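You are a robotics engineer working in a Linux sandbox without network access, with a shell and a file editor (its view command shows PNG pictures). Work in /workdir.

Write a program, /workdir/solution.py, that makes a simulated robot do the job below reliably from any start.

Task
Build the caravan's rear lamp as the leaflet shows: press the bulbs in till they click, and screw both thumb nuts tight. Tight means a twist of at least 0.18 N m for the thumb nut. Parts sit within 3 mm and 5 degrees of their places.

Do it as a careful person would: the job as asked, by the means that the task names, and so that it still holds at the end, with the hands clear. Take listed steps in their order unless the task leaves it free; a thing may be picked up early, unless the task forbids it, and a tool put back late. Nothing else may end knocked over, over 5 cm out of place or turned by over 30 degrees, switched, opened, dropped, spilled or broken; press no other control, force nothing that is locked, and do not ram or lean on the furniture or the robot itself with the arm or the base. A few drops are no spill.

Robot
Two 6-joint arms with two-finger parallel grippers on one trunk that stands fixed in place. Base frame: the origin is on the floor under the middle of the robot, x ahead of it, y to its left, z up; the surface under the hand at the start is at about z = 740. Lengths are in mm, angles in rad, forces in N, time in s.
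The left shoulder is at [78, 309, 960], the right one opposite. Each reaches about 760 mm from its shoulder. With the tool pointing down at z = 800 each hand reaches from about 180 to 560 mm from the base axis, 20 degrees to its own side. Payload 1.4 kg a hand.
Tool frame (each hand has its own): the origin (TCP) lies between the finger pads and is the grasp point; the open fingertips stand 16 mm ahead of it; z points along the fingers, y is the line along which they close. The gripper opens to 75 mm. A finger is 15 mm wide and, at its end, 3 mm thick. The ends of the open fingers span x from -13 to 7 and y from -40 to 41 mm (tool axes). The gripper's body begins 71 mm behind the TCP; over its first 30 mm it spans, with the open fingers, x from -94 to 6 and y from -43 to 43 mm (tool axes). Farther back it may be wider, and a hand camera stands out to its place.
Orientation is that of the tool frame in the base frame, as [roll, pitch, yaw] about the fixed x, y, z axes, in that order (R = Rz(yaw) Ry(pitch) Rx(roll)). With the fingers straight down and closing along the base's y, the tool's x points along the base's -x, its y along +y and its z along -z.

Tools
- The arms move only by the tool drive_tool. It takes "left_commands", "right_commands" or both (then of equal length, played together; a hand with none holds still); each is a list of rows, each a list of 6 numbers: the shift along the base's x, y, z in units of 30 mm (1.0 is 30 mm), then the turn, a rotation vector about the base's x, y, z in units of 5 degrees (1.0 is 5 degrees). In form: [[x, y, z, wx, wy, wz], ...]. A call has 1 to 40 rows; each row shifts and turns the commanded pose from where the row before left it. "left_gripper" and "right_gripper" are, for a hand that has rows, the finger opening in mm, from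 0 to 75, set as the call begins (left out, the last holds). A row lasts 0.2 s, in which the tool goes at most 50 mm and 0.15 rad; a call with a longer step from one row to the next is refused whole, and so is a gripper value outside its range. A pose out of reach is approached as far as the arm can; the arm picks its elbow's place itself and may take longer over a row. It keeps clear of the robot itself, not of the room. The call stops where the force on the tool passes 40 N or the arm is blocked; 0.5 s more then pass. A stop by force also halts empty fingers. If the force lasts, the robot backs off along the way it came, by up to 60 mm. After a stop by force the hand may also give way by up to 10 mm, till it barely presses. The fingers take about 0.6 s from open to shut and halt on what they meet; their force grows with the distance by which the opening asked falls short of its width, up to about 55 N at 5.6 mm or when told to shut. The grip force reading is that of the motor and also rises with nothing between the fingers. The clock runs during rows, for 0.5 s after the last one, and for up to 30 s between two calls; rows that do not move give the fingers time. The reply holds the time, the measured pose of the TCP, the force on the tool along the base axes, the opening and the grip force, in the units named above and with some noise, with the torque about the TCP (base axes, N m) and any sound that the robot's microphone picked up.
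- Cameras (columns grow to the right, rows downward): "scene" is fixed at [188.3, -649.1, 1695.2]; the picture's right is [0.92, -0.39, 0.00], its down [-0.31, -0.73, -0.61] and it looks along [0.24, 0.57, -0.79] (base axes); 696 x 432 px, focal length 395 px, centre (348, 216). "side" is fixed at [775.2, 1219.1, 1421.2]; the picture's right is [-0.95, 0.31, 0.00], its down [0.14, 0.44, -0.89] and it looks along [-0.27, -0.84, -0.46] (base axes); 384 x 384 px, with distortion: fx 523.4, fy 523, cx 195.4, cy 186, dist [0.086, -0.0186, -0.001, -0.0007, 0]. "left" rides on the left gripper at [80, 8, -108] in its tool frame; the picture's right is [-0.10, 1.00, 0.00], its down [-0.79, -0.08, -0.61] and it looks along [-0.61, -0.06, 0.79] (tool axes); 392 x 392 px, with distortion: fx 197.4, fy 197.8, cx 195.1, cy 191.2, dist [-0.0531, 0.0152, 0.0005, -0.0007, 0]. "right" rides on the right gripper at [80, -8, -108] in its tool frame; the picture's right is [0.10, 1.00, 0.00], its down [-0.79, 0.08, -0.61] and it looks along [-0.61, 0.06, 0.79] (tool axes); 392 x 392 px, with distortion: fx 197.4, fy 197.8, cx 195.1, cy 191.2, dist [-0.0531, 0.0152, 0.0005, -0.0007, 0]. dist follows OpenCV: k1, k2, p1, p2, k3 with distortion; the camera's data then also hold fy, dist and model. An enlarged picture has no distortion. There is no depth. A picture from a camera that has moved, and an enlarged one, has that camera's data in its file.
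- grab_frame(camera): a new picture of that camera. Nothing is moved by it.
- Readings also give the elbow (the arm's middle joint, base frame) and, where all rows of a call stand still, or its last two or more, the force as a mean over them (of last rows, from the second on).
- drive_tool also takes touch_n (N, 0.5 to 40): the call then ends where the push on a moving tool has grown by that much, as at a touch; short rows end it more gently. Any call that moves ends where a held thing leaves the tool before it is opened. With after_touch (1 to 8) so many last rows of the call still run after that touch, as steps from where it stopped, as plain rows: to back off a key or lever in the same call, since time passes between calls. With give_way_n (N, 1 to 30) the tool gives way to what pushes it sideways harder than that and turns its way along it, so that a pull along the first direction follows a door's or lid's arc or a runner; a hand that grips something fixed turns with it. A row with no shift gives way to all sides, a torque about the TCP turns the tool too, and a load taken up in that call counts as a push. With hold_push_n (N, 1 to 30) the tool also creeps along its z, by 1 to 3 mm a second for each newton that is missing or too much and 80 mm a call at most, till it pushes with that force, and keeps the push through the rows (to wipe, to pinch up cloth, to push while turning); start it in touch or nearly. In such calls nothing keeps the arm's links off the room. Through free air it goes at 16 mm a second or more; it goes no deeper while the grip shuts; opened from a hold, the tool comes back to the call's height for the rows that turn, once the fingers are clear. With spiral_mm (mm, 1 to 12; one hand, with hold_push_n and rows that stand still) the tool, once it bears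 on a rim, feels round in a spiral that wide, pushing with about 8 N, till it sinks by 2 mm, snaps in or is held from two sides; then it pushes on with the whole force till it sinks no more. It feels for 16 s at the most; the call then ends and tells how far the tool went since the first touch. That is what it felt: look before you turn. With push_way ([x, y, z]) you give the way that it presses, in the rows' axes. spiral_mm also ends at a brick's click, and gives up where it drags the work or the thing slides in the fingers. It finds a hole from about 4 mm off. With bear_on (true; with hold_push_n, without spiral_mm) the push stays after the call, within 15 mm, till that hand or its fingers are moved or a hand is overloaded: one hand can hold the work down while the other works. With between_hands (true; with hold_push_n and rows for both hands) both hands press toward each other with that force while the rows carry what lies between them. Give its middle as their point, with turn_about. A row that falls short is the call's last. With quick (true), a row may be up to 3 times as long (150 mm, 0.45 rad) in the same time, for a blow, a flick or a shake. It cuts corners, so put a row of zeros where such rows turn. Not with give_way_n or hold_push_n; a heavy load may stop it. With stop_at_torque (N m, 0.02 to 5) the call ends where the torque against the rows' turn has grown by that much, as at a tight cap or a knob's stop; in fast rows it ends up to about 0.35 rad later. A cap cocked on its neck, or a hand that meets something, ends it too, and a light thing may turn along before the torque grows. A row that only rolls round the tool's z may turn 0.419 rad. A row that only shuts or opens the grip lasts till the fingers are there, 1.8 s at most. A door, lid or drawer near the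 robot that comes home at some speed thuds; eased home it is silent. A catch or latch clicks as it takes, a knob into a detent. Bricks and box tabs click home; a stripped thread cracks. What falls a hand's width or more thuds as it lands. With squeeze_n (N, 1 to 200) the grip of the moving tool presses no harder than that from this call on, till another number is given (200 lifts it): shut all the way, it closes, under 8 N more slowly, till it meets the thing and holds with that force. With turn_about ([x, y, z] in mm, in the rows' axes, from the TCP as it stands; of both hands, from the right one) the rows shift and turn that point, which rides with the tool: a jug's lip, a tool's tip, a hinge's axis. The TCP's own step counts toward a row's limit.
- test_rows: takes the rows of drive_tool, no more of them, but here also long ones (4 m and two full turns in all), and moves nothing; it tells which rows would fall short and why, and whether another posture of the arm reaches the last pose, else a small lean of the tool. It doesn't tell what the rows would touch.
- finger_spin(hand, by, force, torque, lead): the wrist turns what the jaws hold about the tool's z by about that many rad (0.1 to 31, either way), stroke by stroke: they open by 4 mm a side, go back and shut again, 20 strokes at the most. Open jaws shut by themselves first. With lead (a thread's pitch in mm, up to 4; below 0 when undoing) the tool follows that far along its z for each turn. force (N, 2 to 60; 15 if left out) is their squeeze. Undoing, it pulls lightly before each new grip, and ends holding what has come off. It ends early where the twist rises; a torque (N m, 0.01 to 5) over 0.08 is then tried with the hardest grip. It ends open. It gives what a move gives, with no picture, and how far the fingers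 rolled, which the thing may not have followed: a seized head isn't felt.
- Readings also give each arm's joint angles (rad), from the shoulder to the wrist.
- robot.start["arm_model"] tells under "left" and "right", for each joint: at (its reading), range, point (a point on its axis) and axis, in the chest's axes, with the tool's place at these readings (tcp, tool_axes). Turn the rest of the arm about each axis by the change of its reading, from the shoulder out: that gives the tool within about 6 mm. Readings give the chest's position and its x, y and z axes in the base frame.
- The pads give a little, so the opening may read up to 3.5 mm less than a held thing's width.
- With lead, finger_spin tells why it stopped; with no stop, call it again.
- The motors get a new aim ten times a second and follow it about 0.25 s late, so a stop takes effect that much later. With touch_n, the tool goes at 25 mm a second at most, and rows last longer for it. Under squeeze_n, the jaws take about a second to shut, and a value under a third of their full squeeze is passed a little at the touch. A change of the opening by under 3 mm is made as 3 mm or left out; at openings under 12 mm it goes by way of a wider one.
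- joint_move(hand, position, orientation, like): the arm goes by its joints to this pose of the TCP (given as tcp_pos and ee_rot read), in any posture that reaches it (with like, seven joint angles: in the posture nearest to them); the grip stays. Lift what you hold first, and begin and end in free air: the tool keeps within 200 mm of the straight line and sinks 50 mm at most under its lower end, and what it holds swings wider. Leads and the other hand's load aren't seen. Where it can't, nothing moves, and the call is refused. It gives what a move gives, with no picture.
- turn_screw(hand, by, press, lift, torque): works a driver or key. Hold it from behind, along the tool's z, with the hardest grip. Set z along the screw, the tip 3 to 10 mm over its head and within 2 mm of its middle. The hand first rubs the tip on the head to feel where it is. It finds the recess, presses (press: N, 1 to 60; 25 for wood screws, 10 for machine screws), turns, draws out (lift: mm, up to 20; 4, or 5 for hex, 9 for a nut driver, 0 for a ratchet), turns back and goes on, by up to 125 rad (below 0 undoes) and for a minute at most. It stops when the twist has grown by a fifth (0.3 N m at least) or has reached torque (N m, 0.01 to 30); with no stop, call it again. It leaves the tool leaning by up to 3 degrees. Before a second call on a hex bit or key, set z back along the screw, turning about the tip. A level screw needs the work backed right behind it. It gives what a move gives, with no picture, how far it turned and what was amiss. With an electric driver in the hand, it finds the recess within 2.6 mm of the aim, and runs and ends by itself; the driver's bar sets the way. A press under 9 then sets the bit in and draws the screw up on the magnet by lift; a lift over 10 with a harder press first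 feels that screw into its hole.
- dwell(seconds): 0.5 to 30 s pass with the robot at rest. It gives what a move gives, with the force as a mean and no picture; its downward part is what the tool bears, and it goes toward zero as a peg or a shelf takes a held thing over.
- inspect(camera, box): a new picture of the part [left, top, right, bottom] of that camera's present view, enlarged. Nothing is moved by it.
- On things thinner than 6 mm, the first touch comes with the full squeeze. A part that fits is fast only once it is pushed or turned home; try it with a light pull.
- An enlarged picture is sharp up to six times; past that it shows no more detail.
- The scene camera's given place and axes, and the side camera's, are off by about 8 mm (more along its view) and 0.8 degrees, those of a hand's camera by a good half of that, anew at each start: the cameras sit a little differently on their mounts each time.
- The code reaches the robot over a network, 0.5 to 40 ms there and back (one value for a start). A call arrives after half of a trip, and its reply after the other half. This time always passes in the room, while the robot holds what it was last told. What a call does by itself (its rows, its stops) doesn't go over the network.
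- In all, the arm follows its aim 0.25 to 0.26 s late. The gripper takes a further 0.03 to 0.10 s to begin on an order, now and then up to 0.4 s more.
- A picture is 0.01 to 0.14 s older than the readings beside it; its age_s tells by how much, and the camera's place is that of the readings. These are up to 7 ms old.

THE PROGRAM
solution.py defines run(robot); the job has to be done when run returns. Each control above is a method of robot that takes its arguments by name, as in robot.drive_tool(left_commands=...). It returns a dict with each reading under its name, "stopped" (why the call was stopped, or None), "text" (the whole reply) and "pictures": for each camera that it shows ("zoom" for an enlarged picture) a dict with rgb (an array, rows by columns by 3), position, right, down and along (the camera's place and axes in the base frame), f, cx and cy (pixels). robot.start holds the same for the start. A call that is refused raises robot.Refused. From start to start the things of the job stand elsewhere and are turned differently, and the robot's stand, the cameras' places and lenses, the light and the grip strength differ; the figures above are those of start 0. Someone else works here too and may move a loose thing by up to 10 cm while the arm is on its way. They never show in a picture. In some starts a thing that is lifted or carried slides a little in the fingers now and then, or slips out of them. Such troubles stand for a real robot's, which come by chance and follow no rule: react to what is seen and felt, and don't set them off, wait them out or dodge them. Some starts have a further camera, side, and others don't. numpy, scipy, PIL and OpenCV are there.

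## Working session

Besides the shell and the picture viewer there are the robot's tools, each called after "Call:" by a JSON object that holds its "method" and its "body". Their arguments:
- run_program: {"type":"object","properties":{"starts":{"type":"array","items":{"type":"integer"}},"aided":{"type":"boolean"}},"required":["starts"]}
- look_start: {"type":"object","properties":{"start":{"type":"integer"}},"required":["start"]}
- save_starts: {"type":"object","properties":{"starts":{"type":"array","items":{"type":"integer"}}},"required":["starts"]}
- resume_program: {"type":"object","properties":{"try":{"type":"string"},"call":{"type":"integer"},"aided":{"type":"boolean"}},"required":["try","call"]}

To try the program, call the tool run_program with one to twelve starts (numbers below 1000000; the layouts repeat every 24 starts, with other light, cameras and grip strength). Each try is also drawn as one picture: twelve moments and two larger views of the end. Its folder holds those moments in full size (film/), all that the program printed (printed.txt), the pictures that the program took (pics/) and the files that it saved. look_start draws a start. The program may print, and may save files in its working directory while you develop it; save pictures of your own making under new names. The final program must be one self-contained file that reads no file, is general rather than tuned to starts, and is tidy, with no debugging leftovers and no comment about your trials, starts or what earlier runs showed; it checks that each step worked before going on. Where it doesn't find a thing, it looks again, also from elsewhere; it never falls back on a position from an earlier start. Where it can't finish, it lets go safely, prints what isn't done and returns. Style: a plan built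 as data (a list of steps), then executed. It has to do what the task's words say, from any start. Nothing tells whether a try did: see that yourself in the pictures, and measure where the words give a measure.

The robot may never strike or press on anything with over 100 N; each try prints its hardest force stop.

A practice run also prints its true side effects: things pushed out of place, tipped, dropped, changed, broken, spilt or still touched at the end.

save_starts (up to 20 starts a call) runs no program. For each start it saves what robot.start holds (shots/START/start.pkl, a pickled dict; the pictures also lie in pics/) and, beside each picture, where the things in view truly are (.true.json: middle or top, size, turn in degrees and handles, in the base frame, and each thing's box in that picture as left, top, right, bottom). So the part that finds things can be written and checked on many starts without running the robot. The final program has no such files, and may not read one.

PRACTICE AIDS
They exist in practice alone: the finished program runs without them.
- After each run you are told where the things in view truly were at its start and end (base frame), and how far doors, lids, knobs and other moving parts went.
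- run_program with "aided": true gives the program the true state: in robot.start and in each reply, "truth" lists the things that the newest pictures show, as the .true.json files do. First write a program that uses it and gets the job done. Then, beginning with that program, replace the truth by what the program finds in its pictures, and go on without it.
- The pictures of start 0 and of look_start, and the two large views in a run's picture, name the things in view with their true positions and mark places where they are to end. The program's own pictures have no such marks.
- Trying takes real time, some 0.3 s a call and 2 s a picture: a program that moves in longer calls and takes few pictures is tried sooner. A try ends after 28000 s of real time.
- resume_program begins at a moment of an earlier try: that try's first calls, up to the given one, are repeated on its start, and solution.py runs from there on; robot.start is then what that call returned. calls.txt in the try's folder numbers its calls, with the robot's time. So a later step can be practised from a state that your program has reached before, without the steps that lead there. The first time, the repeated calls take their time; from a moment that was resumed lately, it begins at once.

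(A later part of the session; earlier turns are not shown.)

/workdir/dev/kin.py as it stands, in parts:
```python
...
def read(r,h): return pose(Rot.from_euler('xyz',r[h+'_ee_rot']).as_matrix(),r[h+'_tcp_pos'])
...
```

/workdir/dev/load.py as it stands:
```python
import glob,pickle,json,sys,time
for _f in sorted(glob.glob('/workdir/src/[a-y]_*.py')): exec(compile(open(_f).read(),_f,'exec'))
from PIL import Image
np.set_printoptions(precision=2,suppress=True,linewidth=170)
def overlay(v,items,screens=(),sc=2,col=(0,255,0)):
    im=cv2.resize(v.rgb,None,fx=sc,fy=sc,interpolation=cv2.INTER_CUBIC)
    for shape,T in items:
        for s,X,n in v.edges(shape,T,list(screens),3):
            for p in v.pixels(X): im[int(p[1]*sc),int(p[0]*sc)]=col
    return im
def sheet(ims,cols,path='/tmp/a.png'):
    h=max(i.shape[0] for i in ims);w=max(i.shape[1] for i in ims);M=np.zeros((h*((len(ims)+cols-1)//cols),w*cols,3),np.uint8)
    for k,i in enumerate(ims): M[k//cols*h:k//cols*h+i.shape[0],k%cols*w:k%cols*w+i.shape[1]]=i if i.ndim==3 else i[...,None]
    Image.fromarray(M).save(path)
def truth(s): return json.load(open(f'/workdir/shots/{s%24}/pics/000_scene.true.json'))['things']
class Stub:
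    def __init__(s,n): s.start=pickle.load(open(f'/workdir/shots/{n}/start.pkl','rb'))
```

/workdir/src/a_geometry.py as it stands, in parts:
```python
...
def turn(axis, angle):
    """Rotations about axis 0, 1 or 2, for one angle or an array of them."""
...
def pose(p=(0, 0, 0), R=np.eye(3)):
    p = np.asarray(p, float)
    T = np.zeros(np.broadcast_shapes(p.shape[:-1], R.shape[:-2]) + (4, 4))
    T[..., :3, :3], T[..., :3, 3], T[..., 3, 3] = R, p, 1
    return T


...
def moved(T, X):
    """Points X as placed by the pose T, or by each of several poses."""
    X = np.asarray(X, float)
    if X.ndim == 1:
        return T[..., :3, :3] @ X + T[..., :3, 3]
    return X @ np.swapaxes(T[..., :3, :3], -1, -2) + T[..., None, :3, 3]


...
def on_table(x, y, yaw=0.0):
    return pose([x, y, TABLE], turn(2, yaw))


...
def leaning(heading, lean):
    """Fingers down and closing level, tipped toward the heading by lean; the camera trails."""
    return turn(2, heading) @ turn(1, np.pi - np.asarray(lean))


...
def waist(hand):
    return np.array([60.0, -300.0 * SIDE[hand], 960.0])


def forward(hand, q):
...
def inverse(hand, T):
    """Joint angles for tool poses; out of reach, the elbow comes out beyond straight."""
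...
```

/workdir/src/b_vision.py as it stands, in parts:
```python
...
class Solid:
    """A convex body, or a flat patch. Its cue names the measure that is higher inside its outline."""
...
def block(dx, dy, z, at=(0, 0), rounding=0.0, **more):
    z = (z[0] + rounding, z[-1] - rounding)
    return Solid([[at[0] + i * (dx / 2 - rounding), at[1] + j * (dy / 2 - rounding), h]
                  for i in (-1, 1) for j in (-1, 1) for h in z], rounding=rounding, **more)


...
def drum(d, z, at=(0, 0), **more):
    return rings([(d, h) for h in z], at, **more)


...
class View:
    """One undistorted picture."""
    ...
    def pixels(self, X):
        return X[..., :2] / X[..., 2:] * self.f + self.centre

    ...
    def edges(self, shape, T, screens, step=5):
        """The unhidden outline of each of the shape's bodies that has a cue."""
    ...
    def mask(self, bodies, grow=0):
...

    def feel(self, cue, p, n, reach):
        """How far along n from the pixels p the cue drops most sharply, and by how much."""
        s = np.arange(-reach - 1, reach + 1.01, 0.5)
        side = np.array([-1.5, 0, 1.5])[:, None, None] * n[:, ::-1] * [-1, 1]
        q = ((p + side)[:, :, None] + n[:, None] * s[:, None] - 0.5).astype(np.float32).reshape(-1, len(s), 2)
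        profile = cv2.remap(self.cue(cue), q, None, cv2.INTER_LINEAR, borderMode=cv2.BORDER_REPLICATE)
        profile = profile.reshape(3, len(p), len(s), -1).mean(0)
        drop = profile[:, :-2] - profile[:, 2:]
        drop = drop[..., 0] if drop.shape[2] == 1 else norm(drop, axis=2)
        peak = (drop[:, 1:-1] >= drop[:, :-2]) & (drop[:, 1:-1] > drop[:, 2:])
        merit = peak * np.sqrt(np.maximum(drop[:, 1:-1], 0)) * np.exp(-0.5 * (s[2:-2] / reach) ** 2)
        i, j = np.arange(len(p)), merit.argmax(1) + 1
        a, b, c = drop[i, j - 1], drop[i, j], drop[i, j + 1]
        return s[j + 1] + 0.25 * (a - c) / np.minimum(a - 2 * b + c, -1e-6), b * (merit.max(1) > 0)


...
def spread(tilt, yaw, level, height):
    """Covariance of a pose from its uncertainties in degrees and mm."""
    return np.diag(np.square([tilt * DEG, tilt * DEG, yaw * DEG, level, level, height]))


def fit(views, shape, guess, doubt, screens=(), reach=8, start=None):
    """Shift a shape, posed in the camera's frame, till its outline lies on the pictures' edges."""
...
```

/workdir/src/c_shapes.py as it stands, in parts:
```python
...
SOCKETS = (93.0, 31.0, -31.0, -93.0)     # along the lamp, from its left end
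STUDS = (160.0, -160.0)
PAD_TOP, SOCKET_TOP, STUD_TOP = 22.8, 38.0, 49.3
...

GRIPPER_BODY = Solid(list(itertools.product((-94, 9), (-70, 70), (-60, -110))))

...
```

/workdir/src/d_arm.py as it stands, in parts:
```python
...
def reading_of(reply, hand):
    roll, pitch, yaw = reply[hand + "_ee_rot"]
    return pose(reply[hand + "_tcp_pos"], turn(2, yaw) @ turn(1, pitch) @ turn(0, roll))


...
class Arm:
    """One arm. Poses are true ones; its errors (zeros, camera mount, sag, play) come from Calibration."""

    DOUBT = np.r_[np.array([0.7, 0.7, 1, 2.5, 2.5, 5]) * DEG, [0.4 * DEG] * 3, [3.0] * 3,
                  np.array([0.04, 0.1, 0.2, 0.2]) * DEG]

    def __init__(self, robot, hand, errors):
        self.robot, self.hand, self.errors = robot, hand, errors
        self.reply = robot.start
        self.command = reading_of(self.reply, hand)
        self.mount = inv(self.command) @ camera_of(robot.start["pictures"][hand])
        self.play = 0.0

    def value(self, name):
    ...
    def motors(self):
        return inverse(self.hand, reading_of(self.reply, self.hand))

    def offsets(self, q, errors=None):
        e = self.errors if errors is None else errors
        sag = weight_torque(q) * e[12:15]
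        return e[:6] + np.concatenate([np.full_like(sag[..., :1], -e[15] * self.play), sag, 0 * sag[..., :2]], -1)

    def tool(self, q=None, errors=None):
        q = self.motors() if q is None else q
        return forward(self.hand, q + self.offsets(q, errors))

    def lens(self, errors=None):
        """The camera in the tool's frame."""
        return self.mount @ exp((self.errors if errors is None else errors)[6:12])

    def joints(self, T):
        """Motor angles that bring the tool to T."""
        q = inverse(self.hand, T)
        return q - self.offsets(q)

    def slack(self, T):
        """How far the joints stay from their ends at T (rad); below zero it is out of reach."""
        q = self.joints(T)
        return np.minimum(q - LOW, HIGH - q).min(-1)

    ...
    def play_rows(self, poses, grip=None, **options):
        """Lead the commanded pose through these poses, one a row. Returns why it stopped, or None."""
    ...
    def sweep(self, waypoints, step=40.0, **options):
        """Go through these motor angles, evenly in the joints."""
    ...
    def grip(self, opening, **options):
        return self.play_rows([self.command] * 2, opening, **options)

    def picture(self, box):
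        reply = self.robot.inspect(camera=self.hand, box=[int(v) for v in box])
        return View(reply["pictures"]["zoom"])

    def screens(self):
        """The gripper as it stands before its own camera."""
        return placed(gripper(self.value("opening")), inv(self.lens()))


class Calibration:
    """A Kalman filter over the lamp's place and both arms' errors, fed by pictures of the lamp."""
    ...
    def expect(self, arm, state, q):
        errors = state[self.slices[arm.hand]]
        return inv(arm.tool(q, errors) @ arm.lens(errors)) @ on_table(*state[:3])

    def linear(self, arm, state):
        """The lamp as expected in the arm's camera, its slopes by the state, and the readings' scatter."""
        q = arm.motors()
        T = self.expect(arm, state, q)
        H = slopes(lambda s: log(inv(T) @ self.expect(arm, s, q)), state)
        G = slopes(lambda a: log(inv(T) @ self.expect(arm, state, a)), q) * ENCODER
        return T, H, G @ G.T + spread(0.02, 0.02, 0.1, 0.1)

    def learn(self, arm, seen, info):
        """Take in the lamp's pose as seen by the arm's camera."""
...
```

```bash
cd /workdir && python - <<'E'
import re
p='src/d_arm.py'; s=open(p).read()
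s=s.replace("np.array([0.7, 0.7, 1, 2.5, 2.5, 5]) * DEG","np.array([1.5, 1, 1.2, 3, 2.5, 5]) * DEG")
s=s.replace('''    def picture(self, box):
        reply = self.robot.inspect(camera=self.hand, box=[int(v) for v in box])
        return View(reply["pictures"]["zoom"])
''','''    def camera(self):
        return self.tool() @ self.lens()

    def picture(self, box=None):
        box = [0, 0, *self.frame.size] if box is None else box
        reply = self.robot.inspect(camera=self.hand, box=[int(v) for v in box])
        return View(reply["pictures"]["zoom"])

    def close_up(self, X, margin=15):
        """An enlarged picture round the points X, given in the camera's frame."""
        X = np.c_[X[:, :2], np.maximum(X[:, 2], 20)]
        p, size = self.frame.pixels(X), self.frame.size
        pad = margin * self.frame.f / X[:, 2].min()
        low, high = np.clip(p.min(0) - pad, 0, size), np.clip(p.max(0) + pad, 0, size)
        side = int(np.clip((high - low).max(), 66, size.min()))
        corner = np.clip((low + high - side) // 2, 0, size - side)
        return self.picture([*corner, *(corner + side)])
''')
s=s.replace("        self.play = 0.0\n","        self.frame = View(robot.start[\"pictures\"][hand])\n        self.play = 0.0\n")
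open(p,'w').write(s)
p='src/b_vision.py'; s=open(p).read()
s=s.replace('''    def feel(self''','''    def plan_view(self, camera, screens, z, xs, ys):
        """The picture spread on the level z at these x and y, and where it really shows that level."""
        X = moved(inv(camera), np.array(list(itertools.product(xs, ys, [z])))).reshape(len(xs), len(ys), 3)
        p = np.where(X[..., 2:] > 10, self.pixels(X) - 0.5, -9).astype(np.float32)
        shown = cv2.remap((~self.mask(screens, 12)).astype(np.uint8), p, None, cv2.INTER_NEAREST) > 0
        return cv2.remap(self.rgb.astype(np.float32), p, None, cv2.INTER_LINEAR), shown

    def feel(self''')
open(p,'w').write(s)
E
cat > src/e_room.py <<'E'
# ---------------------------------------------------------------- room to move

RANDOM = np.random.default_rng(1)


def skin(solids, step):
    """Points about a step apart all over these bodies."""
    corners, filling = [], []
    for solid in solids:
        hull = ConvexHull(solid.points)
        corners.append(solid.points[hull.vertices])
        for triangle in solid.points[hull.simplices]:
            n = int(2 * norm(triangle - np.roll(triangle, 1, 0), axis=1).max() / step) + 1
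            filling.append(np.array([(i, j, n - i - j) for i in range(n + 1) for j in range(n + 1 - i)]) @ triangle / n)
    kept = np.zeros((0, 3))
    for points, gap in ((np.vstack(corners), min(step / 2, 4)), (np.vstack(filling), step)):
        for p in points:
            if not (norm(kept - p, axis=1) < gap).any():
                kept = np.vstack([kept, p])
    return kept


def lump(dx, dy, z, at=(0, 0), corner=0.0):
    """An upright box with round corners, as an obstacle: middle, half sizes, corner radius."""
    return np.array([*at, (z[0] + z[1]) / 2]), np.array([dx, dy, z[1] - z[0]]) / 2, corner


def distance(X, middle, half, corner):
    q = abs(X - middle) - half + [corner, corner, 0]
    x, y, z = q[..., 0], q[..., 1], q[..., 2]
    flat = np.hypot(np.maximum(x, 0), np.maximum(y, 0)) + np.minimum(np.maximum(x, y), 0) - corner
    return np.hypot(np.maximum(flat, 0), np.maximum(z, 0)) + np.minimum(np.maximum(flat, z), 0)


def clearance(poses, points, things, enough=40.0):
    """For each pose, how far the points that ride on it stay from the things."""
    X = moved(poses, points)
    gap = np.full(len(poses), enough)
    low, high = X.min(1), X.max(1)
    for thing in things:
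        for middle, half, corner in thing.kind.lumps:
            centre, reach = moved(thing.T, middle), abs(thing.T[:3, :3]) @ half + enough
            near = ((low < centre + reach) & (high > centre - reach)).all(1)
            if near.any():
                gap[near] = np.minimum(gap[near], distance(moved(inv(thing.T), X[near]), middle, half, corner).min(1))
    return gap


def headroom(poses, points):
    return moved(poses, points)[..., 2].min(-1) - TABLE


FINGER = skin([Solid([(x, y, z) for z, xs, thick in ((16, (-10, 5), 3), (-22, (-23, 7), 9)) for x in xs for y in (0, thick)])], 8)
KNUCKLE = skin([Solid([(x, y, z) for z, xs, thick in ((-22, (-23, 7), 9), (-70, (-88, 7), 14)) for x in xs for y in (0, thick)])], 16)
PALM = skin([block(100, 86, (-101, -71), (-44, 0)), drum(70, (-190, -101), (-44, 0))], 25)
EYE = skin([block(26, 26, (-121, -95), (80, 0)), block(70, 8, (-116, -108), (30, 0))], 14)


def hand_points(hand, opening):
    finger = np.vstack([FINGER, KNUCKLE]) + [0, opening / 2, 0]
    return np.vstack([finger, finger * [1, -1, 1], PALM, EYE + [0, -8 * SIDE[hand], 0]])


@dataclass(eq=False)
class Kind:
    name: str
    shape: list          # what the cameras see
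    lumps: list          # what the hands keep clear of


@dataclass(eq=False)
class Thing:
    kind: Kind
    T: np.ndarray


E
cat > dev/job0.py <<'E'
exec(open('/workdir/dev/load.py').read())
K={'lamp reflector':Kind('r',[],[lump(46,46,(0,22),corner=23)]),'lens':Kind('l',[],[lump(60,64,(0,58))]),'light bulb':Kind('b',[],[lump(46,46,(0,25),corner=23)]),
 'thumb nut':Kind('n',[],[lump(28,28,(0,16),corner=14)]),'bulb holder':Kind('h',[],[lump(44,136,(0,16))]),'lens frame':Kind('f',[],[lump(356,72,(0,12))])}
def lamp_by_shade(view,camera,screens):
    xs,ys=np.arange(200,800,3.),np.arange(-450,650,3.)
    rgb,seen=view.plan_view(camera,screens,TABLE+20,xs,ys)
    light=rgb.mean(2); wood=np.percentile(light[seen],70)
    slate=np.where(seen,np.where((light<.75*wood)&(rgb[...,2]>.85*rgb[...,0]),1.,-1.),0).astype(np.float32)
    g=np.arange(-70,71)*3.; best=[]
    for yaw in np.arange(-24,25,2)*DEG:
        u,v=np.tensordot(turn(2,-yaw)[:2,:2],np.meshgrid(g,g,indexing='ij'),1)
        out=np.maximum(abs(u)-48,abs(v)-182)
        k=np.where(out<0,1.,np.where(out<25,-1.,0)).astype(np.float32)
        s=cv2.filter2D(slate,-1,k/abs(k).sum(),borderType=cv2.BORDER_CONSTANT)
        i,j=np.unravel_index(s.argmax(),s.shape); best.append((s.max(),xs[i],ys[j],yaw))
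    return max(best)[1:]
def search(views,shape,guess,doubt,screens,tries=25,good=.84):
    best=None
    for k in range(tries):
        start=guess@exp(RANDOM.multivariate_normal(np.zeros(6),doubt)*(k>0))
        F=fit(views[:1],shape,guess,doubt*4,screens,8,start)
        if best is None or F.share*np.sqrt(F.count)>best.share*np.sqrt(best.count): best=F
        if F.share>good and F.count>100: break
    return best
def posture(h,az,t): return np.array([SIDE[h]*az*DEG,.25,1.45,np.pi-t*DEG-1.7,0,0])
def viewpoints(arm,targets,things,ahead,n=3000,gap=35,leans=(-25,60)):
    P=targets[RANDOM.integers(len(targets),size=n)]
    d=P-waist(arm.hand); az=np.arctan2(d[:,1],d[:,0]); U=RANDOM.uniform
    R=leaning(az,U(*leans,n)*DEG)@turn(0,U(-45,45,n)*DEG)@turn(2,U(-100,100,n)*DEG)
    z=U(*ahead,n); off=np.c_[U(-.1,.5,n)*z,U(-.2,.2,n)*z,z]
    T=pose(P-(R@off[...,None])[...,0],R); T=T[arm.slack(T)>.1]; H=hand_points(arm.hand,75)
    T=T[headroom(T,H)>gap]; return T[clearance(T,H,things)>=gap]
def go(arm,q,things):
    a=inverse(arm.hand,arm.command); H=hand_points(arm.hand,75)
    def lift(x): return np.array([x[0],.2,1.45,1.0,x[4],x[5]])
    for via in([],[lift(a)],[lift(q)],[lift(a),lift(q)]):
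        W=[a]+via+[q]; T=forward(arm.hand,np.vstack([np.linspace(u,v,25) for u,v in zip(W,W[1:])])); T=arm.tool(inverse(arm.hand,T))
        if min(clearance(T,H,things).min(),headroom(T,H).min())>25: break
    r=arm.sweep(via+[q]) or arm.play_rows([arm.command]*2)
    if r: print('STOP',r)
def spreadout(Q,n):
    ch=[0]
    while len(ch)<n: ch.append(np.min([norm(Q-Q[c],axis=1) for c in ch],0).argmax())
    return ch
def run(robot):
    t0=time.time(); LOG=[]; cal=Calibration(robot)
    things=[Thing(K.get(t['name'],K['lens']),on_table(*t['centre'][:2],t['yaw']*DEG)) for t in truth(START) ]
    things.append(Thing(Kind('back',[],[lump(200,500,(0,280))]),on_table(860,0)))
    things.append(Thing(Kind('stand',[],[lump(400,1200,(0,160))]),on_table(-40,0)))
    lamp=Thing(Kind('lamp',LAMP,[lump(96,364,(0,50))]),on_table(500,0)); things.append(lamp)
    for h,arm in cal.arms.items(): arm.sweep([posture(h,-35,8)])
    def sight(arm,first=False):
        V=[arm.picture()]; cam=arm.camera()
        if first:
            g=lamp_by_shade(V[0],cam,arm.screens())
            if arm.hand=='right': cal.state[:3]=g
            T=inv(cam)@on_table(*g); D=spread(1.5,2,8,12)
        else: T,H,S=cal.linear(arm,cal.state); D=H@cal.cover@H.T+S
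        F=search(V,LAMP,T,D,arm.screens())
        V=[arm.close_up(moved(F.T,[[x,y,20] for x in(-50,50) for y in(0,e)]),5) for e in(-185,185)]
        F=fit(V,LAMP,F.T,spread(3,3,20,20),arm.screens(),5)
        e=log(inv(cal.expect(arm,cal.state,arm.motors()))@F.T)
        LOG.append(dict(what='lamp',h=arm.hand,r=arm.reply,play=arm.play,V=[dict(rgb=v.rgb,f=v.f,cx=v.centre[0],cy=v.centre[1]) for v in V],F=F.T,info=F.info,share=F.share,cmd=arm.command))
        if F.share>.75 and F.count>100: cal.learn(arm,F.T,F.info)
        lamp.T=cal.lamp(); print(f'{F.share:.2f}/{norm(e[3:]):.1f}',end=' ')
    for h,arm in cal.arms.items():
        arm.sweep([posture(h,40,24)]); arm.play_rows([arm.command]*2); sight(arm,True)
        things[-3].T=on_table(860,cal.state[1])
        for az,t in((45,4),(5,24)): go(arm,posture(h,az,t),things); sight(arm)
        T=viewpoints(arm,moved(lamp.T,[[0,y,20] for y in(-90,-30,30,90)]),things,(110,240),gap=40,leans=(-15,45))
        T=T[headroom(T,hand_points(h,75))>100]; Q=arm.joints(T)
        for q in Q[spreadout(Q*[1,1,1,1,1,.5],10)]: go(arm,q,things); sight(arm)
        print(h,len(T),'t',time.time()-t0)
        for name,near in CLOSE[h]:
            t=min([t for t in truth(START) if t['name']==name],key=lambda t:norm(np.array(t['centre'][:2])-near)); c=np.array(t['centre'],float); rad=max(t['size'])/2
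            C=c[None] if name!='lens frame' else c+np.outer([-150,0,150],[np.cos(t['yaw']*DEG),np.sin(t['yaw']*DEG),0])
            if name=='lens frame': rad=60
            T=viewpoints(arm,C,things,(50,120),leans=(-35,70),n=6000); D=(T@arm.lens())[:,:3,3]-c; D/=norm(D,axis=1)[:,None]
            for i in spreadout(D*[1,1,2.5],7):
                go(arm,arm.joints(T[i]),things); cam=arm.camera()
                V=[arm.close_up(moved(inv(cam),[x]),rad*1.3+8) for x in C]
                LOG.append(dict(what=name,t=t,h=h,r=arm.reply,play=arm.play,V=[dict(rgb=v.rgb,f=v.f,cx=v.centre[0],cy=v.centre[1]) for v in V],cmd=arm.command))
        go(arm,posture(h,-35,8),things)
        for g in(75,40,20):
            arm.grip(g); arm.grip(g); v=arm.close_up(moved(inv(arm.lens()),[[0,s*g/2,z] for s in(-1,1) for z in(16,-30)]),12)
            LOG.append(dict(what='fingers',h=h,r=arm.reply,V=[dict(rgb=v.rgb,f=v.f,cx=v.centre[0],cy=v.centre[1])]))
        arm.grip(75)
    pickle.dump(dict(log=LOG,state=cal.state),open('log.pkl','wb'))
E
cat > solution.py <<'E'
import os
START=int(os.getcwd().split('start')[-1])
CLOSE={'right':[('lamp reflector',(433,-240)),('light bulb',(379,-306)),('orange lens',(373,-143)),('bulb holder',(540,-405)),('lens frame',(0,0))],'left':[('thumb nut',(581,305)),('white lens',(459,268)),('red lens',(347,253))]}
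if START: CLOSE={'right':[],'left':[]}
exec(open('/workdir/dev/job0.py').read())
E
python - <<'E'
import time;t=time.time()
exec(open('/workdir/dev/load.py').read())
print(time.time()-t,len(FINGER),len(KNUCKLE),len(PALM),len(EYE))
E
```

```text
0.44102048873901367 25 24 114 24
```

Call:
{"method": "run_program", "body": {"starts": [0,1]}}

```text
start 0: the program ran to its end; ended at 585 s after 349 calls; force stops 0; side effects: none; picture: runs/008_start0/film.png
truly, at the start (base frame, mm): lamp reflector middle [647.0, 442.0, 751.0], turned -9.0 degrees; orange lens middle [373.0, -143.0, 769.0], turned -35.0 degrees; lamp reflector middle [538.0, 494.0, 751.0], turned -49.0 degrees; red lens middle [347.0, 253.0, 769.0], turned 174.0 degrees; lamp reflector middle [433.0, -240.0, 751.0], turned 173.0 degrees; white lens middle [459.0, 268.0, 769.0], turned 157.0 degrees; lamp reflector middle [569.0, -275.0, 751.0], turned -87.0 degrees; red lens middle [660.0, -311.0, 769.0], turned -58.0 degrees; lens frame middle [669.0, -37.0, 746.0], turned -94.0 degrees; light bulb middle [655.0, -399.0, 751.0], turned -30.0 degrees; light bulb middle [547.0, -526.0, 751.0], turned -63.0 degrees; light bulb middle [492.0, -278.0, 751.0], turned -134.0 degrees; light bulb middle [379.0, -306.0, 751.0], turned -179.0 degrees; thumb nut middle [581.0, 305.0, 748.0], turned -55.0 degrees; thumb nut middle [687.0, 302.0, 748.0], turned 67.0 degrees; bulb holder middle [540.0, -405.0, 748.0], turned -90.0 degrees
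truly, at the end (base frame, mm): lamp reflector middle [647.0, 442.0, 751.0], turned -9.0 degrees; orange lens middle [373.0, -143.0, 769.0], turned -35.0 degrees; lamp reflector middle [538.0, 494.0, 751.0], turned -49.0 degrees; red lens middle [347.0, 253.0, 769.0], turned 174.0 degrees; lamp reflector middle [433.0, -240.0, 751.0], turned 173.0 degrees; white lens middle [459.0, 268.0, 769.0], turned 157.0 degrees; lamp reflector middle [569.0, -275.0, 751.0], turned -87.0 degrees; red lens middle [660.0, -311.0, 769.0], turned -58.0 degrees; lens frame middle [669.0, -37.0, 746.0], turned -94.0 degrees; light bulb middle [655.0, -399.0, 751.0], turned -30.0 degrees; light bulb middle [547.0, -526.0, 751.0], turned -63.0 degrees; light bulb middle [492.0, -278.0, 751.0], turned -134.0 degrees; light bulb middle [379.0, -306.0, 751.0], turned -179.0 degrees; thumb nut middle [581.0, 305.0, 748.0], turned -55.0 degrees; thumb nut middle [687.0, 302.0, 748.0], turned 67.0 degrees; bulb holder middle [540.0, -405.0, 748.0], turned -90.0 degrees
0.93/6.1 0.95/17.7 0.89/9.2 0.90/6.4 0.67/6.3 0.93/6.6 0.64/4.0 0.92/2.5 0.82/2.7 0.96/2.5 0.92/6.5 0.85/1.9 0.90/1.8 right 903 t 91.45360732078552
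0.94/9.1 0.88/3.4 0.83/2.6 0.90/8.6 0.77/3.7 0.81/3.4 0.88/2.4 0.88/2.0 0.76/1.9 0.96/1.4 0.96/0.8 0.92/1.5 0.67/1.4 left 943 t 414.03627848625183

start 1: the program ran to its end; ended at 201 s after 159 calls; force stops 0; side effects: none; picture: runs/008_start1/film.png
truly, at the start (base frame, mm): lamp reflector middle [673.0, 331.0, 751.0], turned 49.0 degrees; orange lens middle [394.0, 60.0, 769.0], turned -69.0 degrees; lamp reflector middle [441.0, 567.0, 751.0], turned 98.0 degrees; red lens middle [649.0, 448.0, 769.0], turned 105.0 degrees; lamp reflector middle [683.0, -3.0, 751.0], turned -8.0 degrees; white lens middle [518.0, 444.0, 769.0], turned 7.0 degrees; lamp reflector middle [291.0, 30.0, 751.0], turned -52.0 degrees; red lens middle [301.0, -263.0, 769.0], turned -1.0 degrees; lens frame middle [587.0, 100.0, 746.0], turned 90.0 degrees; light bulb middle [717.0, -248.0, 751.0], turned 77.0 degrees; light bulb middle [454.0, -221.0, 751.0], turned -117.0 degrees; light bulb middle [528.0, -126.0, 751.0], turned -64.0 degrees; light bulb middle [410.0, -145.0, 751.0], turned -89.0 degrees; thumb nut middle [361.0, 232.0, 748.0], turned -62.0 degrees; thumb nut middle [388.0, 462.0, 748.0], turned -12.0 degrees; bulb holder middle [540.0, -305.0, 748.0], turned -90.0 degrees
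truly, at the end (base frame, mm): lamp reflector middle [673.0, 331.0, 751.0], turned 49.0 degrees; orange lens middle [394.0, 60.0, 769.0], turned -69.0 degrees; lamp reflector middle [441.0, 567.0, 751.0], turned 98.0 degrees; red lens middle [649.0, 448.0, 769.0], turned 105.0 degrees; lamp reflector middle [683.0, -3.0, 751.0], turned -8.0 degrees; white lens middle [518.0, 444.0, 769.0], turned 7.0 degrees; lamp reflector middle [291.0, 30.0, 751.0], turned -52.0 degrees; red lens middle [301.0, -263.0, 769.0], turned -1.0 degrees; lens frame middle [587.0, 100.0, 746.0], turned 90.0 degrees; light bulb middle [717.0, -248.0, 751.0], turned 77.0 degrees; light bulb middle [454.0, -221.0, 751.0], turned -117.0 degrees; light bulb middle [528.0, -126.0, 751.0], turned -64.0 degrees; light bulb middle [410.0, -145.0, 751.0], turned -89.0 degrees; thumb nut middle [361.0, 232.0, 748.0], turned -62.0 degrees; thumb nut middle [388.0, 462.0, 748.0], turned -12.0 degrees; bulb holder middle [540.0, -305.0, 748.0], turned -90.0 degrees
0.87/18.7 0.87/9.7 0.77/7.6 0.87/8.5 0.82/2.7 0.64/0.7 0.65/0.8 0.86/1.2 0.86/0.9 0.92/2.4 0.89/2.1 0.79/0.7 0.74/1.0 right 694 t 96.88461685180664
0.83/46.5 0.88/2.5 0.83/7.2 0.92/6.6 0.82/1.1 0.69/3.9 0.78/2.1 0.75/4.8 0.94/1.1 0.89/2.5 0.87/2.4 0.67/2.2 0.90/0.8 left 1082 t 197.93065881729126
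```

```bash
cd /workdir && cat > /tmp/t4.py <<'E'
exec(open('/workdir/dev/load.py').read())
D=pickle.load(open('runs/008_start0/log.pkl','rb')); cal=Calibration(Stub(0)); cal.state[:]=D['state']
ims=[]
for l in D['log']:
    if l['what']=='lamp' and l['share']<.78:
        arm=cal.arms[l['h']]; arm.reply=l['r']
        ims.append(max([overlay(View(v),[(LAMP,l['F'])],arm.screens(),1) for v in l['V']],key=lambda i:(i[...,1]==255).sum()))
sheet(ims[:6],3)
E
python /tmp/t4.py
```

```text
(no output)
```

View /tmp/a.png

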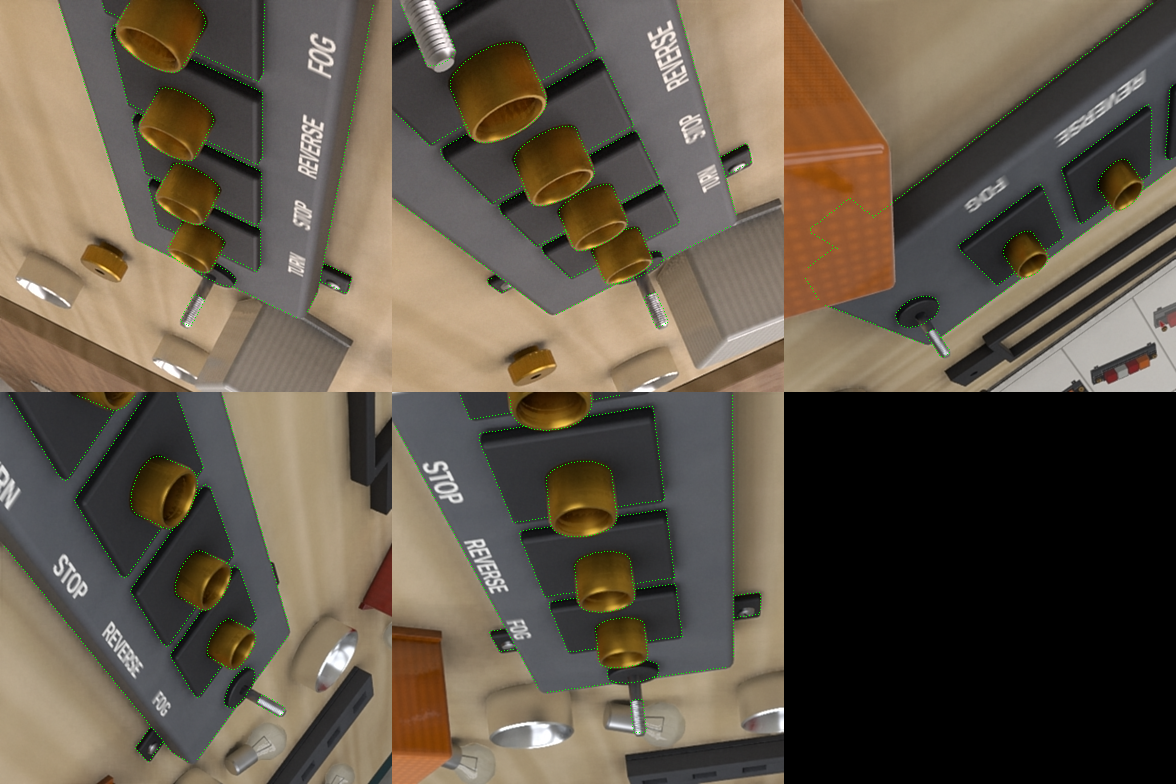

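```bash
cd /workdir && cat > /tmp/t5.py <<'E'
exec(open('/workdir/dev/load.py').read())
from scipy.optimize import least_squares
for s in(0,1):
  D=pickle.load(open(f'runs/008_start{s}/log.pkl','rb')); cal=Calibration(Stub(s)); 
  for h,arm in cal.arms.items():
    L=[l for l in D['log'] if l['what']=='lamp' and l['h']==h]
    Q=[inverse(h,reading_of(l['r'],h)) for l in L]
    prevq=[None]+Q[:-1]
    def res(x,show=False):
        out=[];rows=[]
        for l,q in zip(L,Q):
            arm.play=l['play']; e=x[3:19]
            lag=inverse(h,l['cmd'])-q
            qq=q+arm.offsets(q,e)+x[19:25]*np.clip(lag/abs(STICK)*3,-1,1)
            tool=forward(h,qq); seen=on_table(*x[:3])@inv(l['F'])@inv(arm.lens(e))
            d=log(inv(tool)@seen); rows.append(np.r_[d[:3]/DEG,d[3:]])
            T=inv(tool@arm.lens(e))@on_table(*x[:3])
            out.append(W[len(out)]@log(inv(T)@l['F']))
        if show: return np.array(rows)
        return np.r_[np.concatenate(out),x[3:19]/Arm.DOUBT,x[19:]/(PL*DEG)]
    cal.state[:]=D['state']; W=[]
    for l in L:
        arm.reply=l['r']; T,H,S=cal.linear(arm,cal.state); W.append(np.linalg.cholesky(inv(S+inv(l['info']))).T)
    for PL in(1e-4,.3):
        x0=np.r_[D['state'][:3],D['state'][cal.slices[h]],np.zeros(6)]
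        r=least_squares(res,x0,x_scale=np.r_[1,1,.01,Arm.DOUBT,[.01]*6])
        R=res(r.x,True); print(s,h,'chi',round(2*r.cost/len(L)/6,2),'rms',np.sqrt((R**2).mean(0)),'e',np.r_[r.x[3:9]/DEG,r.x[15:19]/DEG],'play',r.x[19:]/DEG)
E
python /tmp/t5.py
```

```text
0 right chi 5.27 rms [0.34 0.32 0.21 0.85 0.98 0.73] e [-0.   -1.11  0.26 -0.6   1.02  6.84  0.09  0.08  0.36  0.1 ] play [ 0. -0. -0. -0.  0. -0.]
0 right chi 4.07 rms [0.22 0.32 0.2  0.69 0.96 0.59] e [ 0.   -1.25  0.53 -0.72  1.03  6.89  0.1   0.04  0.38  0.21] play [ 0.17 -0.04 -0.02  0.01  0.24 -0.05]
0 left chi 1.72 rms [0.15 0.14 0.12 0.58 0.55 0.53] e [-0.   -0.22  0.2  -0.17 -0.06  4.98  0.06 -0.04  0.36  0.11] play [-0. -0.  0. -0. -0. -0.]
0 left chi 1.4 rms [0.15 0.12 0.11 0.54 0.45 0.47] e [ 0.   -0.19  0.03 -0.16 -0.05  4.95  0.05 -0.02  0.31  0.08] play [-0.05  0.01  0.05  0.02 -0.07 -0.08]
1 right chi 2.21 rms [0.23 0.16 0.13 0.48 0.7  0.47] e [ 0.   -0.64  0.19  2.1   2.02  0.53  0.06  0.06  0.47  0.08] play [-0. -0.  0. -0.  0. -0.]
1 right chi 1.92 rms [0.22 0.16 0.14 0.43 0.67 0.47] e [ 0.   -0.66  0.4   2.16  2.04  0.53  0.06  0.03  0.31  0.03] play [-0.06 -0.08 -0.02 -0.09  0.01 -0.  ]
1 left chi 2.07 rms [0.27 0.21 0.16 0.55 1.   0.56] e [ 0.   -1.07  0.71 -3.61 -2.73  3.34  0.07 -0.06  0.31  0.07] play [ 0.  0. -0.  0.  0. -0.]
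1 left chi 1.76 rms [0.25 0.2  0.12 0.59 0.95 0.57] e [-0.   -1.05  0.66 -3.65 -2.73  3.34  0.07 -0.06  0.38  0.06] play [-0.02 -0.01 -0.03  0.04  0.01 -0.1 ]
```

```bash
cd /workdir && cat > /tmp/t6.py <<'E'
exec(open('/workdir/dev/load.py').read())
from scipy.optimize import least_squares
sets=[]
for s in(0,1):
  D=pickle.load(open(f'runs/008_start{s}/log.pkl','rb')); cal=Calibration(Stub(s)); cal.state[:]=D['state']
  for h,arm in cal.arms.items():
    L=[l for l in D['log'] if l['what']=='lamp' and l['h']==h]; W=[]
    for l in L:
        arm.reply=l['r']; l['q']=arm.motors(); T,H,S=cal.linear(arm,cal.state); l['W']=np.linalg.cholesky(inv(S+inv(l['info']))).T
    sets.append((arm,L,np.r_[D['state'][:3],D['state'][cal.slices[h]]]))
def g5(q): return np.sin(q[4])*-np.cos(q[1]+q[2]+q[3])
def g6(q,h): return forward(h,q)[2,1]
E_=np.eye(6)
feats={'none':lambda q,h,l:[], 'g5':lambda q,h,l:[E_[4]*g5(q)], 's5':lambda q,h,l:[E_[4]*np.tanh(g5(q)*30)], 'g6':lambda q,h,l:[E_[5]*g6(q,h)],'s6':lambda q,h,l:[E_[5]*np.tanh(30*g6(q,h))],
 's4':lambda q,h,l:[E_[3]*np.tanh(30*np.sin(q[1:4].sum()))],'g4c':lambda q,h,l:[E_[3]*np.sin(q[1:4].sum())*np.cos(q[4])],
 'sg5':lambda q,h,l:[E_[4]*g5(q),E_[4]*np.tanh(g5(q)*30)],
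 'sg56':lambda q,h,l:[E_[4]*g5(q),E_[4]*np.tanh(g5(q)*30),E_[5]*g6(q,h),E_[5]*np.tanh(30*g6(q,h))],
 'sg456':lambda q,h,l:[E_[4]*g5(q),E_[4]*np.tanh(g5(q)*30),E_[5]*g6(q,h),E_[5]*np.tanh(30*g6(q,h)),E_[3]*np.tanh(30*np.sin(q[1:4].sum()))]}
for j in range(6): feats[f'scale{j}']=lambda q,h,l,j=j:[E_[j]*q[j]]
for name,f in feats.items():
  o=[]
  for arm,L,x0 in sets:
    h=arm.hand; Fs=[np.array(f(l['q'],h,l)).reshape(-1,6) for l in L]
    def res(x):
        out=[]
        for l,F in zip(L,Fs):
            arm.play=l['play']; e=x[3:19]; q=l['q']
            T=inv(forward(h,q+arm.offsets(q,e)+x[19:]@F)@arm.lens(e))@on_table(*x[:3])
            out.append(l['W']@log(inv(T)@l['F']))
        return np.r_[np.concatenate(out),x[3:19]/Arm.DOUBT,x[19:]/(2*DEG)]
    n=len(Fs[0]); r=least_squares(res,np.r_[x0,np.zeros(n)],x_scale=np.r_[1,1,.01,Arm.DOUBT,[.01]*n],max_nfev=8)
    o.append(f'{2*r.cost/len(L)/6:.2f} {r.x[19:]/DEG}')
  print(name,*o,sep=' | ')
E
python /tmp/t6.py
```

```text
none | 5.27 [] | 1.72 [] | 2.21 [] | 2.07 []
g5 | 4.21 [0.56] | 1.65 [-0.13] | 2.16 [-0.13] | 1.99 [0.16]
s5 | 4.49 [0.24] | 1.63 [-0.08] | 2.04 [-0.12] | 2.02 [0.07]
g6 | 5.27 [-0.01] | 1.71 [0.05] | 2.11 [0.13] | 2.07 [-0.03]
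s6 | 5.18 [-0.06] | 1.72 [0.01] | 2.14 [0.06] | 2.07 [-0.02]
s4 | 5.19 [0.12] | 1.70 [0.07] | 2.21 [0.43] | 2.03 [0.08]
g4c | 5.26 [0.2] | 1.71 [0.37] | 2.21 [0.27] | 2.07 [0.03]
sg5 | 4.21 [ 0.58 -0.01] | 1.63 [-0.01 -0.08] | 1.97 [ 0.33 -0.28] | 1.99 [ 0.17 -0.01]
sg56 | 3.75 [ 0.69 -0.07  0.65 -0.32] | 1.62 [-0.02 -0.07  0.12 -0.05] | 1.86 [ 0.32 -0.28  0.22 -0.06] | 1.99 [ 0.18 -0.01  0.01 -0.02]
sg456 | 3.69 [ 0.69 -0.07  0.64 -0.31  0.11] | 1.59 [-0.01 -0.08  0.09 -0.04  0.08] | 1.86 [ 0.32 -0.28  0.21 -0.05  0.53] | 1.94 [ 0.2  -0.02  0.01 -0.02  0.08]
scale0 | 5.21 [0.12] | 1.62 [0.15] | 2.20 [0.07] | 2.05 [-0.06]
scale1 | 5.24 [0.29] | 1.72 [0.1] | 2.17 [0.41] | 2.04 [0.32]
scale2 | 5.18 [-0.18] | 1.72 [0.04] | 2.21 [-0.05] | 2.05 [0.1]
scale3 | 5.24 [-0.15] | 1.69 [-0.18] | 2.16 [-0.22] | 1.95 [-0.4]
scale4 | 4.19 [0.48] | 1.65 [-0.12] | 2.15 [-0.11] | 1.99 [0.14]
scale5 | 5.19 [-0.04] | 1.69 [-0.03] | 2.18 [0.04] | 1.94 [-0.06]
```

```bash
cd /workdir && cat > dev/dims.py <<'E'
# bundle adjustment of model dimensions: sets = [dict(V=[View],T=pose in camera,screens,guess,doubt)]
def poly_dist(v,solid,T,q):
    C=v.corners(solid,T); P=v.pixels(C); a=cv2.convexHull(P.astype(np.float32),returnPoints=False)[:,0]; b=np.roll(a,-1)
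    d=P[b]-P[a]; L=norm(d,axis=1); ok=L>1e-6; a,b,d,L=a[ok],b[ok],d[ok],L[ok]
    u=np.clip(((q[:,None]-P[a])*d).sum(2)/L**2,0,1); foot=P[a]+u[...,None]*d; dist=norm(q[:,None]-foot,axis=2); k=dist.argmin(1); i=np.arange(len(q))
    n=d[:,::-1]*[1,-1]/L[:,None]; sign=np.sign(((q[:,None]-P[a])*n).sum(2).max(1))
    z=1/((1-u[i,k])/C[a[k],2]+u[i,k]/C[b[k],2]); xy=(q-v.centre)/v.f
    return sign*dist[i,k]-solid.rounding*v.f/z*np.sqrt(1+(n[k]*xy).sum(1)**2)
def adjust(make,P,free,sets,rounds=4,reach=4,shared=False,lens=False,prior=1.,verbose=True):
    """shared: one thing pose W for all sets (T = inv(cam) W) with per-set camera doubt"""
    P=dict(P); nf=len(free)+(3 if lens else 0)
    for it in range(rounds):
        base=make(P); alts=[make({**P,k:P[k]+.02}) for k in free]; A=np.eye(nf)/prior**2*1.; B=np.zeros(nf); allr=[]
        for S in sets:
            S['F']=F=fit(S['V'],base,S['guess'],S['doubt'],S['screens'],reach if it else max(reach,S.get('reach',0)),S.get('T')); S['T']=T=F.T; Js=[];rs=[];ws=[]
            for v in S['V']:
                for solid,X,n in v.edges(base,T,list(S['screens']),5):
                    p=v.pixels(X); miss,c=v.feel(solid.cue,p,n,reach); q=p+n*miss[:,None]; i=base.index(solid)
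                    r0=poly_dist(v,solid,T,q); J=[(poly_dist(v,a[i],T,q)-r0)/.02 if not(a[i].points.shape==solid.points.shape and np.allclose(a[i].points,solid.points) and a[i].rounding==solid.rounding) else 0*r0 for a in alts]
                    if lens: J+=[-((p-v.centre)*n).sum(1)*.01,-n[:,0]*v.f/197,-n[:,1]*v.f/197]
                    N=v.f*np.c_[n,-(n*X[:,:2]).sum(1)/X[:,2]]/X[:,2:]@T[:3,:3]
                    Js.append(np.c_[np.array(J).T,-np.cross(moved(inv(T),X),N),-N]); rs.append(miss); ws.append(np.clip((c-1)/3,0,1)*solid.weight/(1+(miss/(reach*.4))**2)**2)
            if not Js: continue
            J=np.vstack(Js); r=np.concatenate(rs); w=np.concatenate(ws); allr.append(r)
            H=(J.T*w)@J; g=-(J.T*w)@r; Pi=inv(S['doubt']); H[nf:,nf:]+=Pi; g[nf:]-=Pi@log(inv(S['guess'])@T)
            K=H[:nf,nf:]@inv(H[nf:,nf:]); A+=H[:nf,:nf]-K@H[nf:,:nf]; B+=g[:nf]-K@g[nf:]
        x=np.linalg.solve(A,B)
        for k,d in zip(free,x): P[k]+=d
    r=np.concatenate(allr)
    if verbose: print('med',np.median(abs(r)).round(2),'share',np.round([S['F'].share for S in sets],2)[:14],{k:round(float(P[k]),2) for k in free},x[len(free):] if lens else '')
    return P
E
cat > /tmp/t7.py <<'E'
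exec(open('/workdir/dev/load.py').read()); exec(open('/workdir/dev/dims.py').read())
def make(p):
    L=[block(p['bx'],p['by'],(p['b0'],p['b1']),rounding=p['br'],cue='slate',weight=.4)]
    for y in SOCKETS: L+=[block(p['pw'],p['pw'],(p['p0'],p['p1']),(0,y),rounding=p['pr'],cue='dark'),drum(p['sd'],(p['s0'],p['s1']),(0,y),rounding=p['sr'],cue='brass',weight=.7)]
    for y in (p['ty'],-p['ty']):
        L+=[drum(p['wd'],(20,p['w1']),(0,y),cue='dark'),drum(p['td'],(p['t0'],p['t1']),(0,y),cue='light',weight=.5)]
        L+=[block(p['lw'],p['ll'],(0,p['l1']),(x,np.sign(y)*p['ly']),cue='dark',weight=.4) for x in(-p['lx'],p['lx'])]
    return L
P=dict(bx=95.5,by=363.5,b0=-.8,b1=18.7,br=3.5,pw=49.6,p0=19.4,p1=22.8,pr=.6,sd=19.4,s0=24.6,s1=37.7,sr=.3,ty=160,wd=24.1,w1=22.1,td=6,t0=35.3,t1=49.3,lw=16,ll=21.5,l1=1.9,lx=53.7,ly=150)
allsets=[]
for s in(0,1):
  D=pickle.load(open(f'runs/008_start{s}/log.pkl','rb')); cal=Calibration(Stub(s)); cal.state[:]=D['state']
  for h,arm in cal.arms.items():
    sets=[]
    for l in D['log']:
        if l['what']=='lamp' and l['h']==h:
            arm.reply=l['r']; sets.append(dict(V=[View(v) for v in l['V']],guess=l['F'],doubt=spread(3,3,20,20),screens=arm.screens(),l=l))
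    allsets.append(sets)
free=[k for k in P if k!='l0']
P=adjust(make,P,free,sum(allsets,[]),4,3)
for sets in allsets: adjust(make,P,['pw'],sets,1,3,lens=True)
pickle.dump(P,open('/tmp/P.pkl','wb'))
E
time python /tmp/t7.py
```

```text
med 0.11 share [0.97 0.97 0.96 0.97 0.83 0.97 0.79 0.97 0.95 0.98 0.97 0.95 0.95 0.97] {'bx': 95.65, 'by': 363.56, 'b0': -0.03, 'b1': 19.18, 'br': 3.2, 'pw': 49.9, 'p0': 19.63, 'p1': 24.33, 'pr': 1.49, 'sd': 18.83, 's0': 24.95, 's1': 37.77, 'sr': 0.75, 'ty': 160.0, 'wd': 23.99, 'w1': 23.09, 'td': 5.82, 't0': 35.92, 't1': 50.02, 'lw': 15.73, 'll': 21.36, 'l1': 2.97, 'lx': 53.8, 'ly': 149.99} 
med 0.1 share [0.97 0.97 0.97 0.97 0.83 0.97 0.8  0.97 0.96 0.98 0.97 0.95 0.95] {'pw': 49.89} [ 0.13 -0.11 -0.03]
med 0.1 share [0.97 0.97 0.97 0.96 0.93 0.97 0.96 0.94 0.95 0.97 0.97 0.97 0.91] {'pw': 49.91} [-0.05  0.02 -0.13]
med 0.14 share [0.91 0.91 0.87 0.89 0.91 0.8  0.76 0.91 0.89 0.94 0.9  0.89 0.88] {'pw': 49.87} [0.05 0.05 0.18]
med 0.11 share [0.87 0.91 0.92 0.96 0.86 0.84 0.89 0.86 0.97 0.92 0.9  0.88 0.91] {'pw': 49.92} [-0.07 -0.03 -0.31]
real	0m26.649s
user	0m26.438s
sys	0m0.407s
```

```bash
cd /workdir && python - <<'E'
p='src/c_shapes.py'; s=open(p).read()
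a=s.index('PAD_TOP'); b=s.index('GRIPPER_BODY')
s=s[:a]+'''DECK, PAD_TOP, SOCKET_TOP, STUD_TOP = 20.0, 24.3, 38.0, 50.0

LAMP = [block(95.7, 363.6, (0, 19.3), rounding=3.2, cue="slate", weight=0.4)]
for y in SOCKETS:
    LAMP += [block(49.9, 49.9, (19.6, PAD_TOP), (0, y), rounding=1.5, cue="dark"),
             drum(18.8, (25, 37.8), (0, y), rounding=0.75, cue="brass", weight=0.7)]
for y in STUDS:
    LAMP += [drum(24, (DECK, 23), (0, y), cue="dark"), drum(5.8, (36, STUD_TOP), (0, y), cue="light", weight=0.5)]
    LAMP += [block(15.7, 21.4, (0, 3), (x, y * 15 / 16), cue="dark", weight=0.4) for x in (-53.8, 53.8)]

'''+s[b:]
open(p,'w').write(s)
E
cat > /tmp/t8.py <<'E'
exec(open('/workdir/dev/load.py').read())
for s in(0,1):
  D=pickle.load(open(f'runs/008_start{s}/log.pkl','rb')); cal=Calibration(Stub(s))
  for l in D['log']:
    if l['what']=='lamp':
        arm=cal.arms[l['h']]; arm.reply=l['r']; F=fit([View(v) for v in l['V']],LAMP,l['F'],spread(3,3,20,20),arm.screens(),5); l['F'],l['info'],l['share']=F.T,F.info,F.share
  pickle.dump(D,open(f'runs/008_start{s}/log.pkl','wb'))
E
python /tmp/t8.py; python /tmp/t5.py; python /tmp/t6.py | head -10
```

```text
0 right chi 8.25 rms [0.43 0.4  0.24 1.19 1.42 0.97] e [ 0.   -1.13  0.14 -0.68  1.11  6.72  0.08  0.1   0.33  0.07] play [ 0. -0.  0.  0.  0. -0.]
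0 right chi 6.28 rms [0.29 0.39 0.23 0.93 1.34 0.91] e [ 0.   -1.34  0.19 -0.81  1.1   6.77  0.1   0.1   0.33  0.13] play [ 0.13 -0.07  0.03  0.05  0.32 -0.05]
0 left chi 3.31 rms [0.19 0.2  0.15 0.91 1.09 0.94] e [ 0.   -0.38  0.13 -0.28 -0.17  4.98  0.06  0.    0.28  0.1 ] play [-0. -0.  0.  0. -0. -0.]
0 left chi 2.68 rms [0.19 0.18 0.13 0.9  0.92 0.91] e [-0.   -0.31 -0.27 -0.3  -0.17  4.95  0.05  0.07  0.3   0.06] play [-0.07  0.02  0.13  0.1  -0.04 -0.1 ]
1 right chi 2.57 rms [0.25 0.17 0.14 0.68 0.83 0.63] e [ 0.   -0.64  0.24  2.15  2.1   0.53  0.05  0.05  0.4   0.09] play [-0. -0.  0. -0.  0. -0.]
1 right chi 2.23 rms [0.24 0.16 0.16 0.6  0.79 0.5 ] e [-0.   -0.67  0.48  2.2   2.12  0.54  0.06  0.01  0.26  0.04] play [-0.06 -0.08 -0.01 -0.08  0.03  0.  ]
1 left chi 2.21 rms [0.27 0.2  0.14 0.46 0.82 0.45] e [-0.   -1.28  0.79 -3.74 -2.78  3.42  0.07 -0.05  0.28  0.05] play [ 0. -0. -0.  0.  0. -0.]
1 left chi 1.85 rms [0.24 0.19 0.12 0.42 0.81 0.45] e [ 0.   -1.3   0.79 -3.81 -2.79  3.41  0.07 -0.05  0.33  0.06] play [ 0.   -0.04 -0.03  0.03  0.03 -0.1 ]
none | 8.25 [] | 3.31 [] | 2.57 [] | 2.21 []
g5 | 6.56 [0.69] | 3.29 [-0.07] | 2.57 [-0.03] | 2.01 [0.24]
s5 | 7.00 [0.29] | 3.27 [-0.06] | 2.49 [-0.08] | 2.09 [0.1]
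g6 | 8.25 [-0.01] | 3.31 [-0.] | 2.50 [0.1] | 2.21 [0.02]
s6 | 8.12 [-0.07] | 3.31 [-0.01] | 2.52 [0.05] | 2.21 [0.]
s4 | 8.21 [0.09] | 3.30 [0.04] | 2.57 [-0.09] | 2.13 [0.11]
g4c | 8.24 [0.22] | 3.30 [0.29] | 2.57 [0.16] | 2.21 [0.05]
sg5 | 6.56 [ 0.72 -0.02] | 3.26 [ 0.08 -0.09] | 2.33 [ 0.48 -0.31] | 2.01 [ 0.31 -0.04]
sg56 | 5.87 [ 0.84 -0.09  0.77 -0.38] | 3.24 [ 0.08 -0.1   0.08 -0.06] | 2.27 [ 0.47 -0.3   0.14 -0.03] | 2.00 [ 0.31 -0.04  0.07 -0.02]
sg456 | 5.85 [ 0.84 -0.09  0.77 -0.38  0.06] | 3.23 [ 0.09 -0.1   0.07 -0.06  0.04] | 2.27 [ 0.47 -0.3   0.14 -0.03  0.09] | 1.91 [ 0.33 -0.05  0.07 -0.03  0.12]
```

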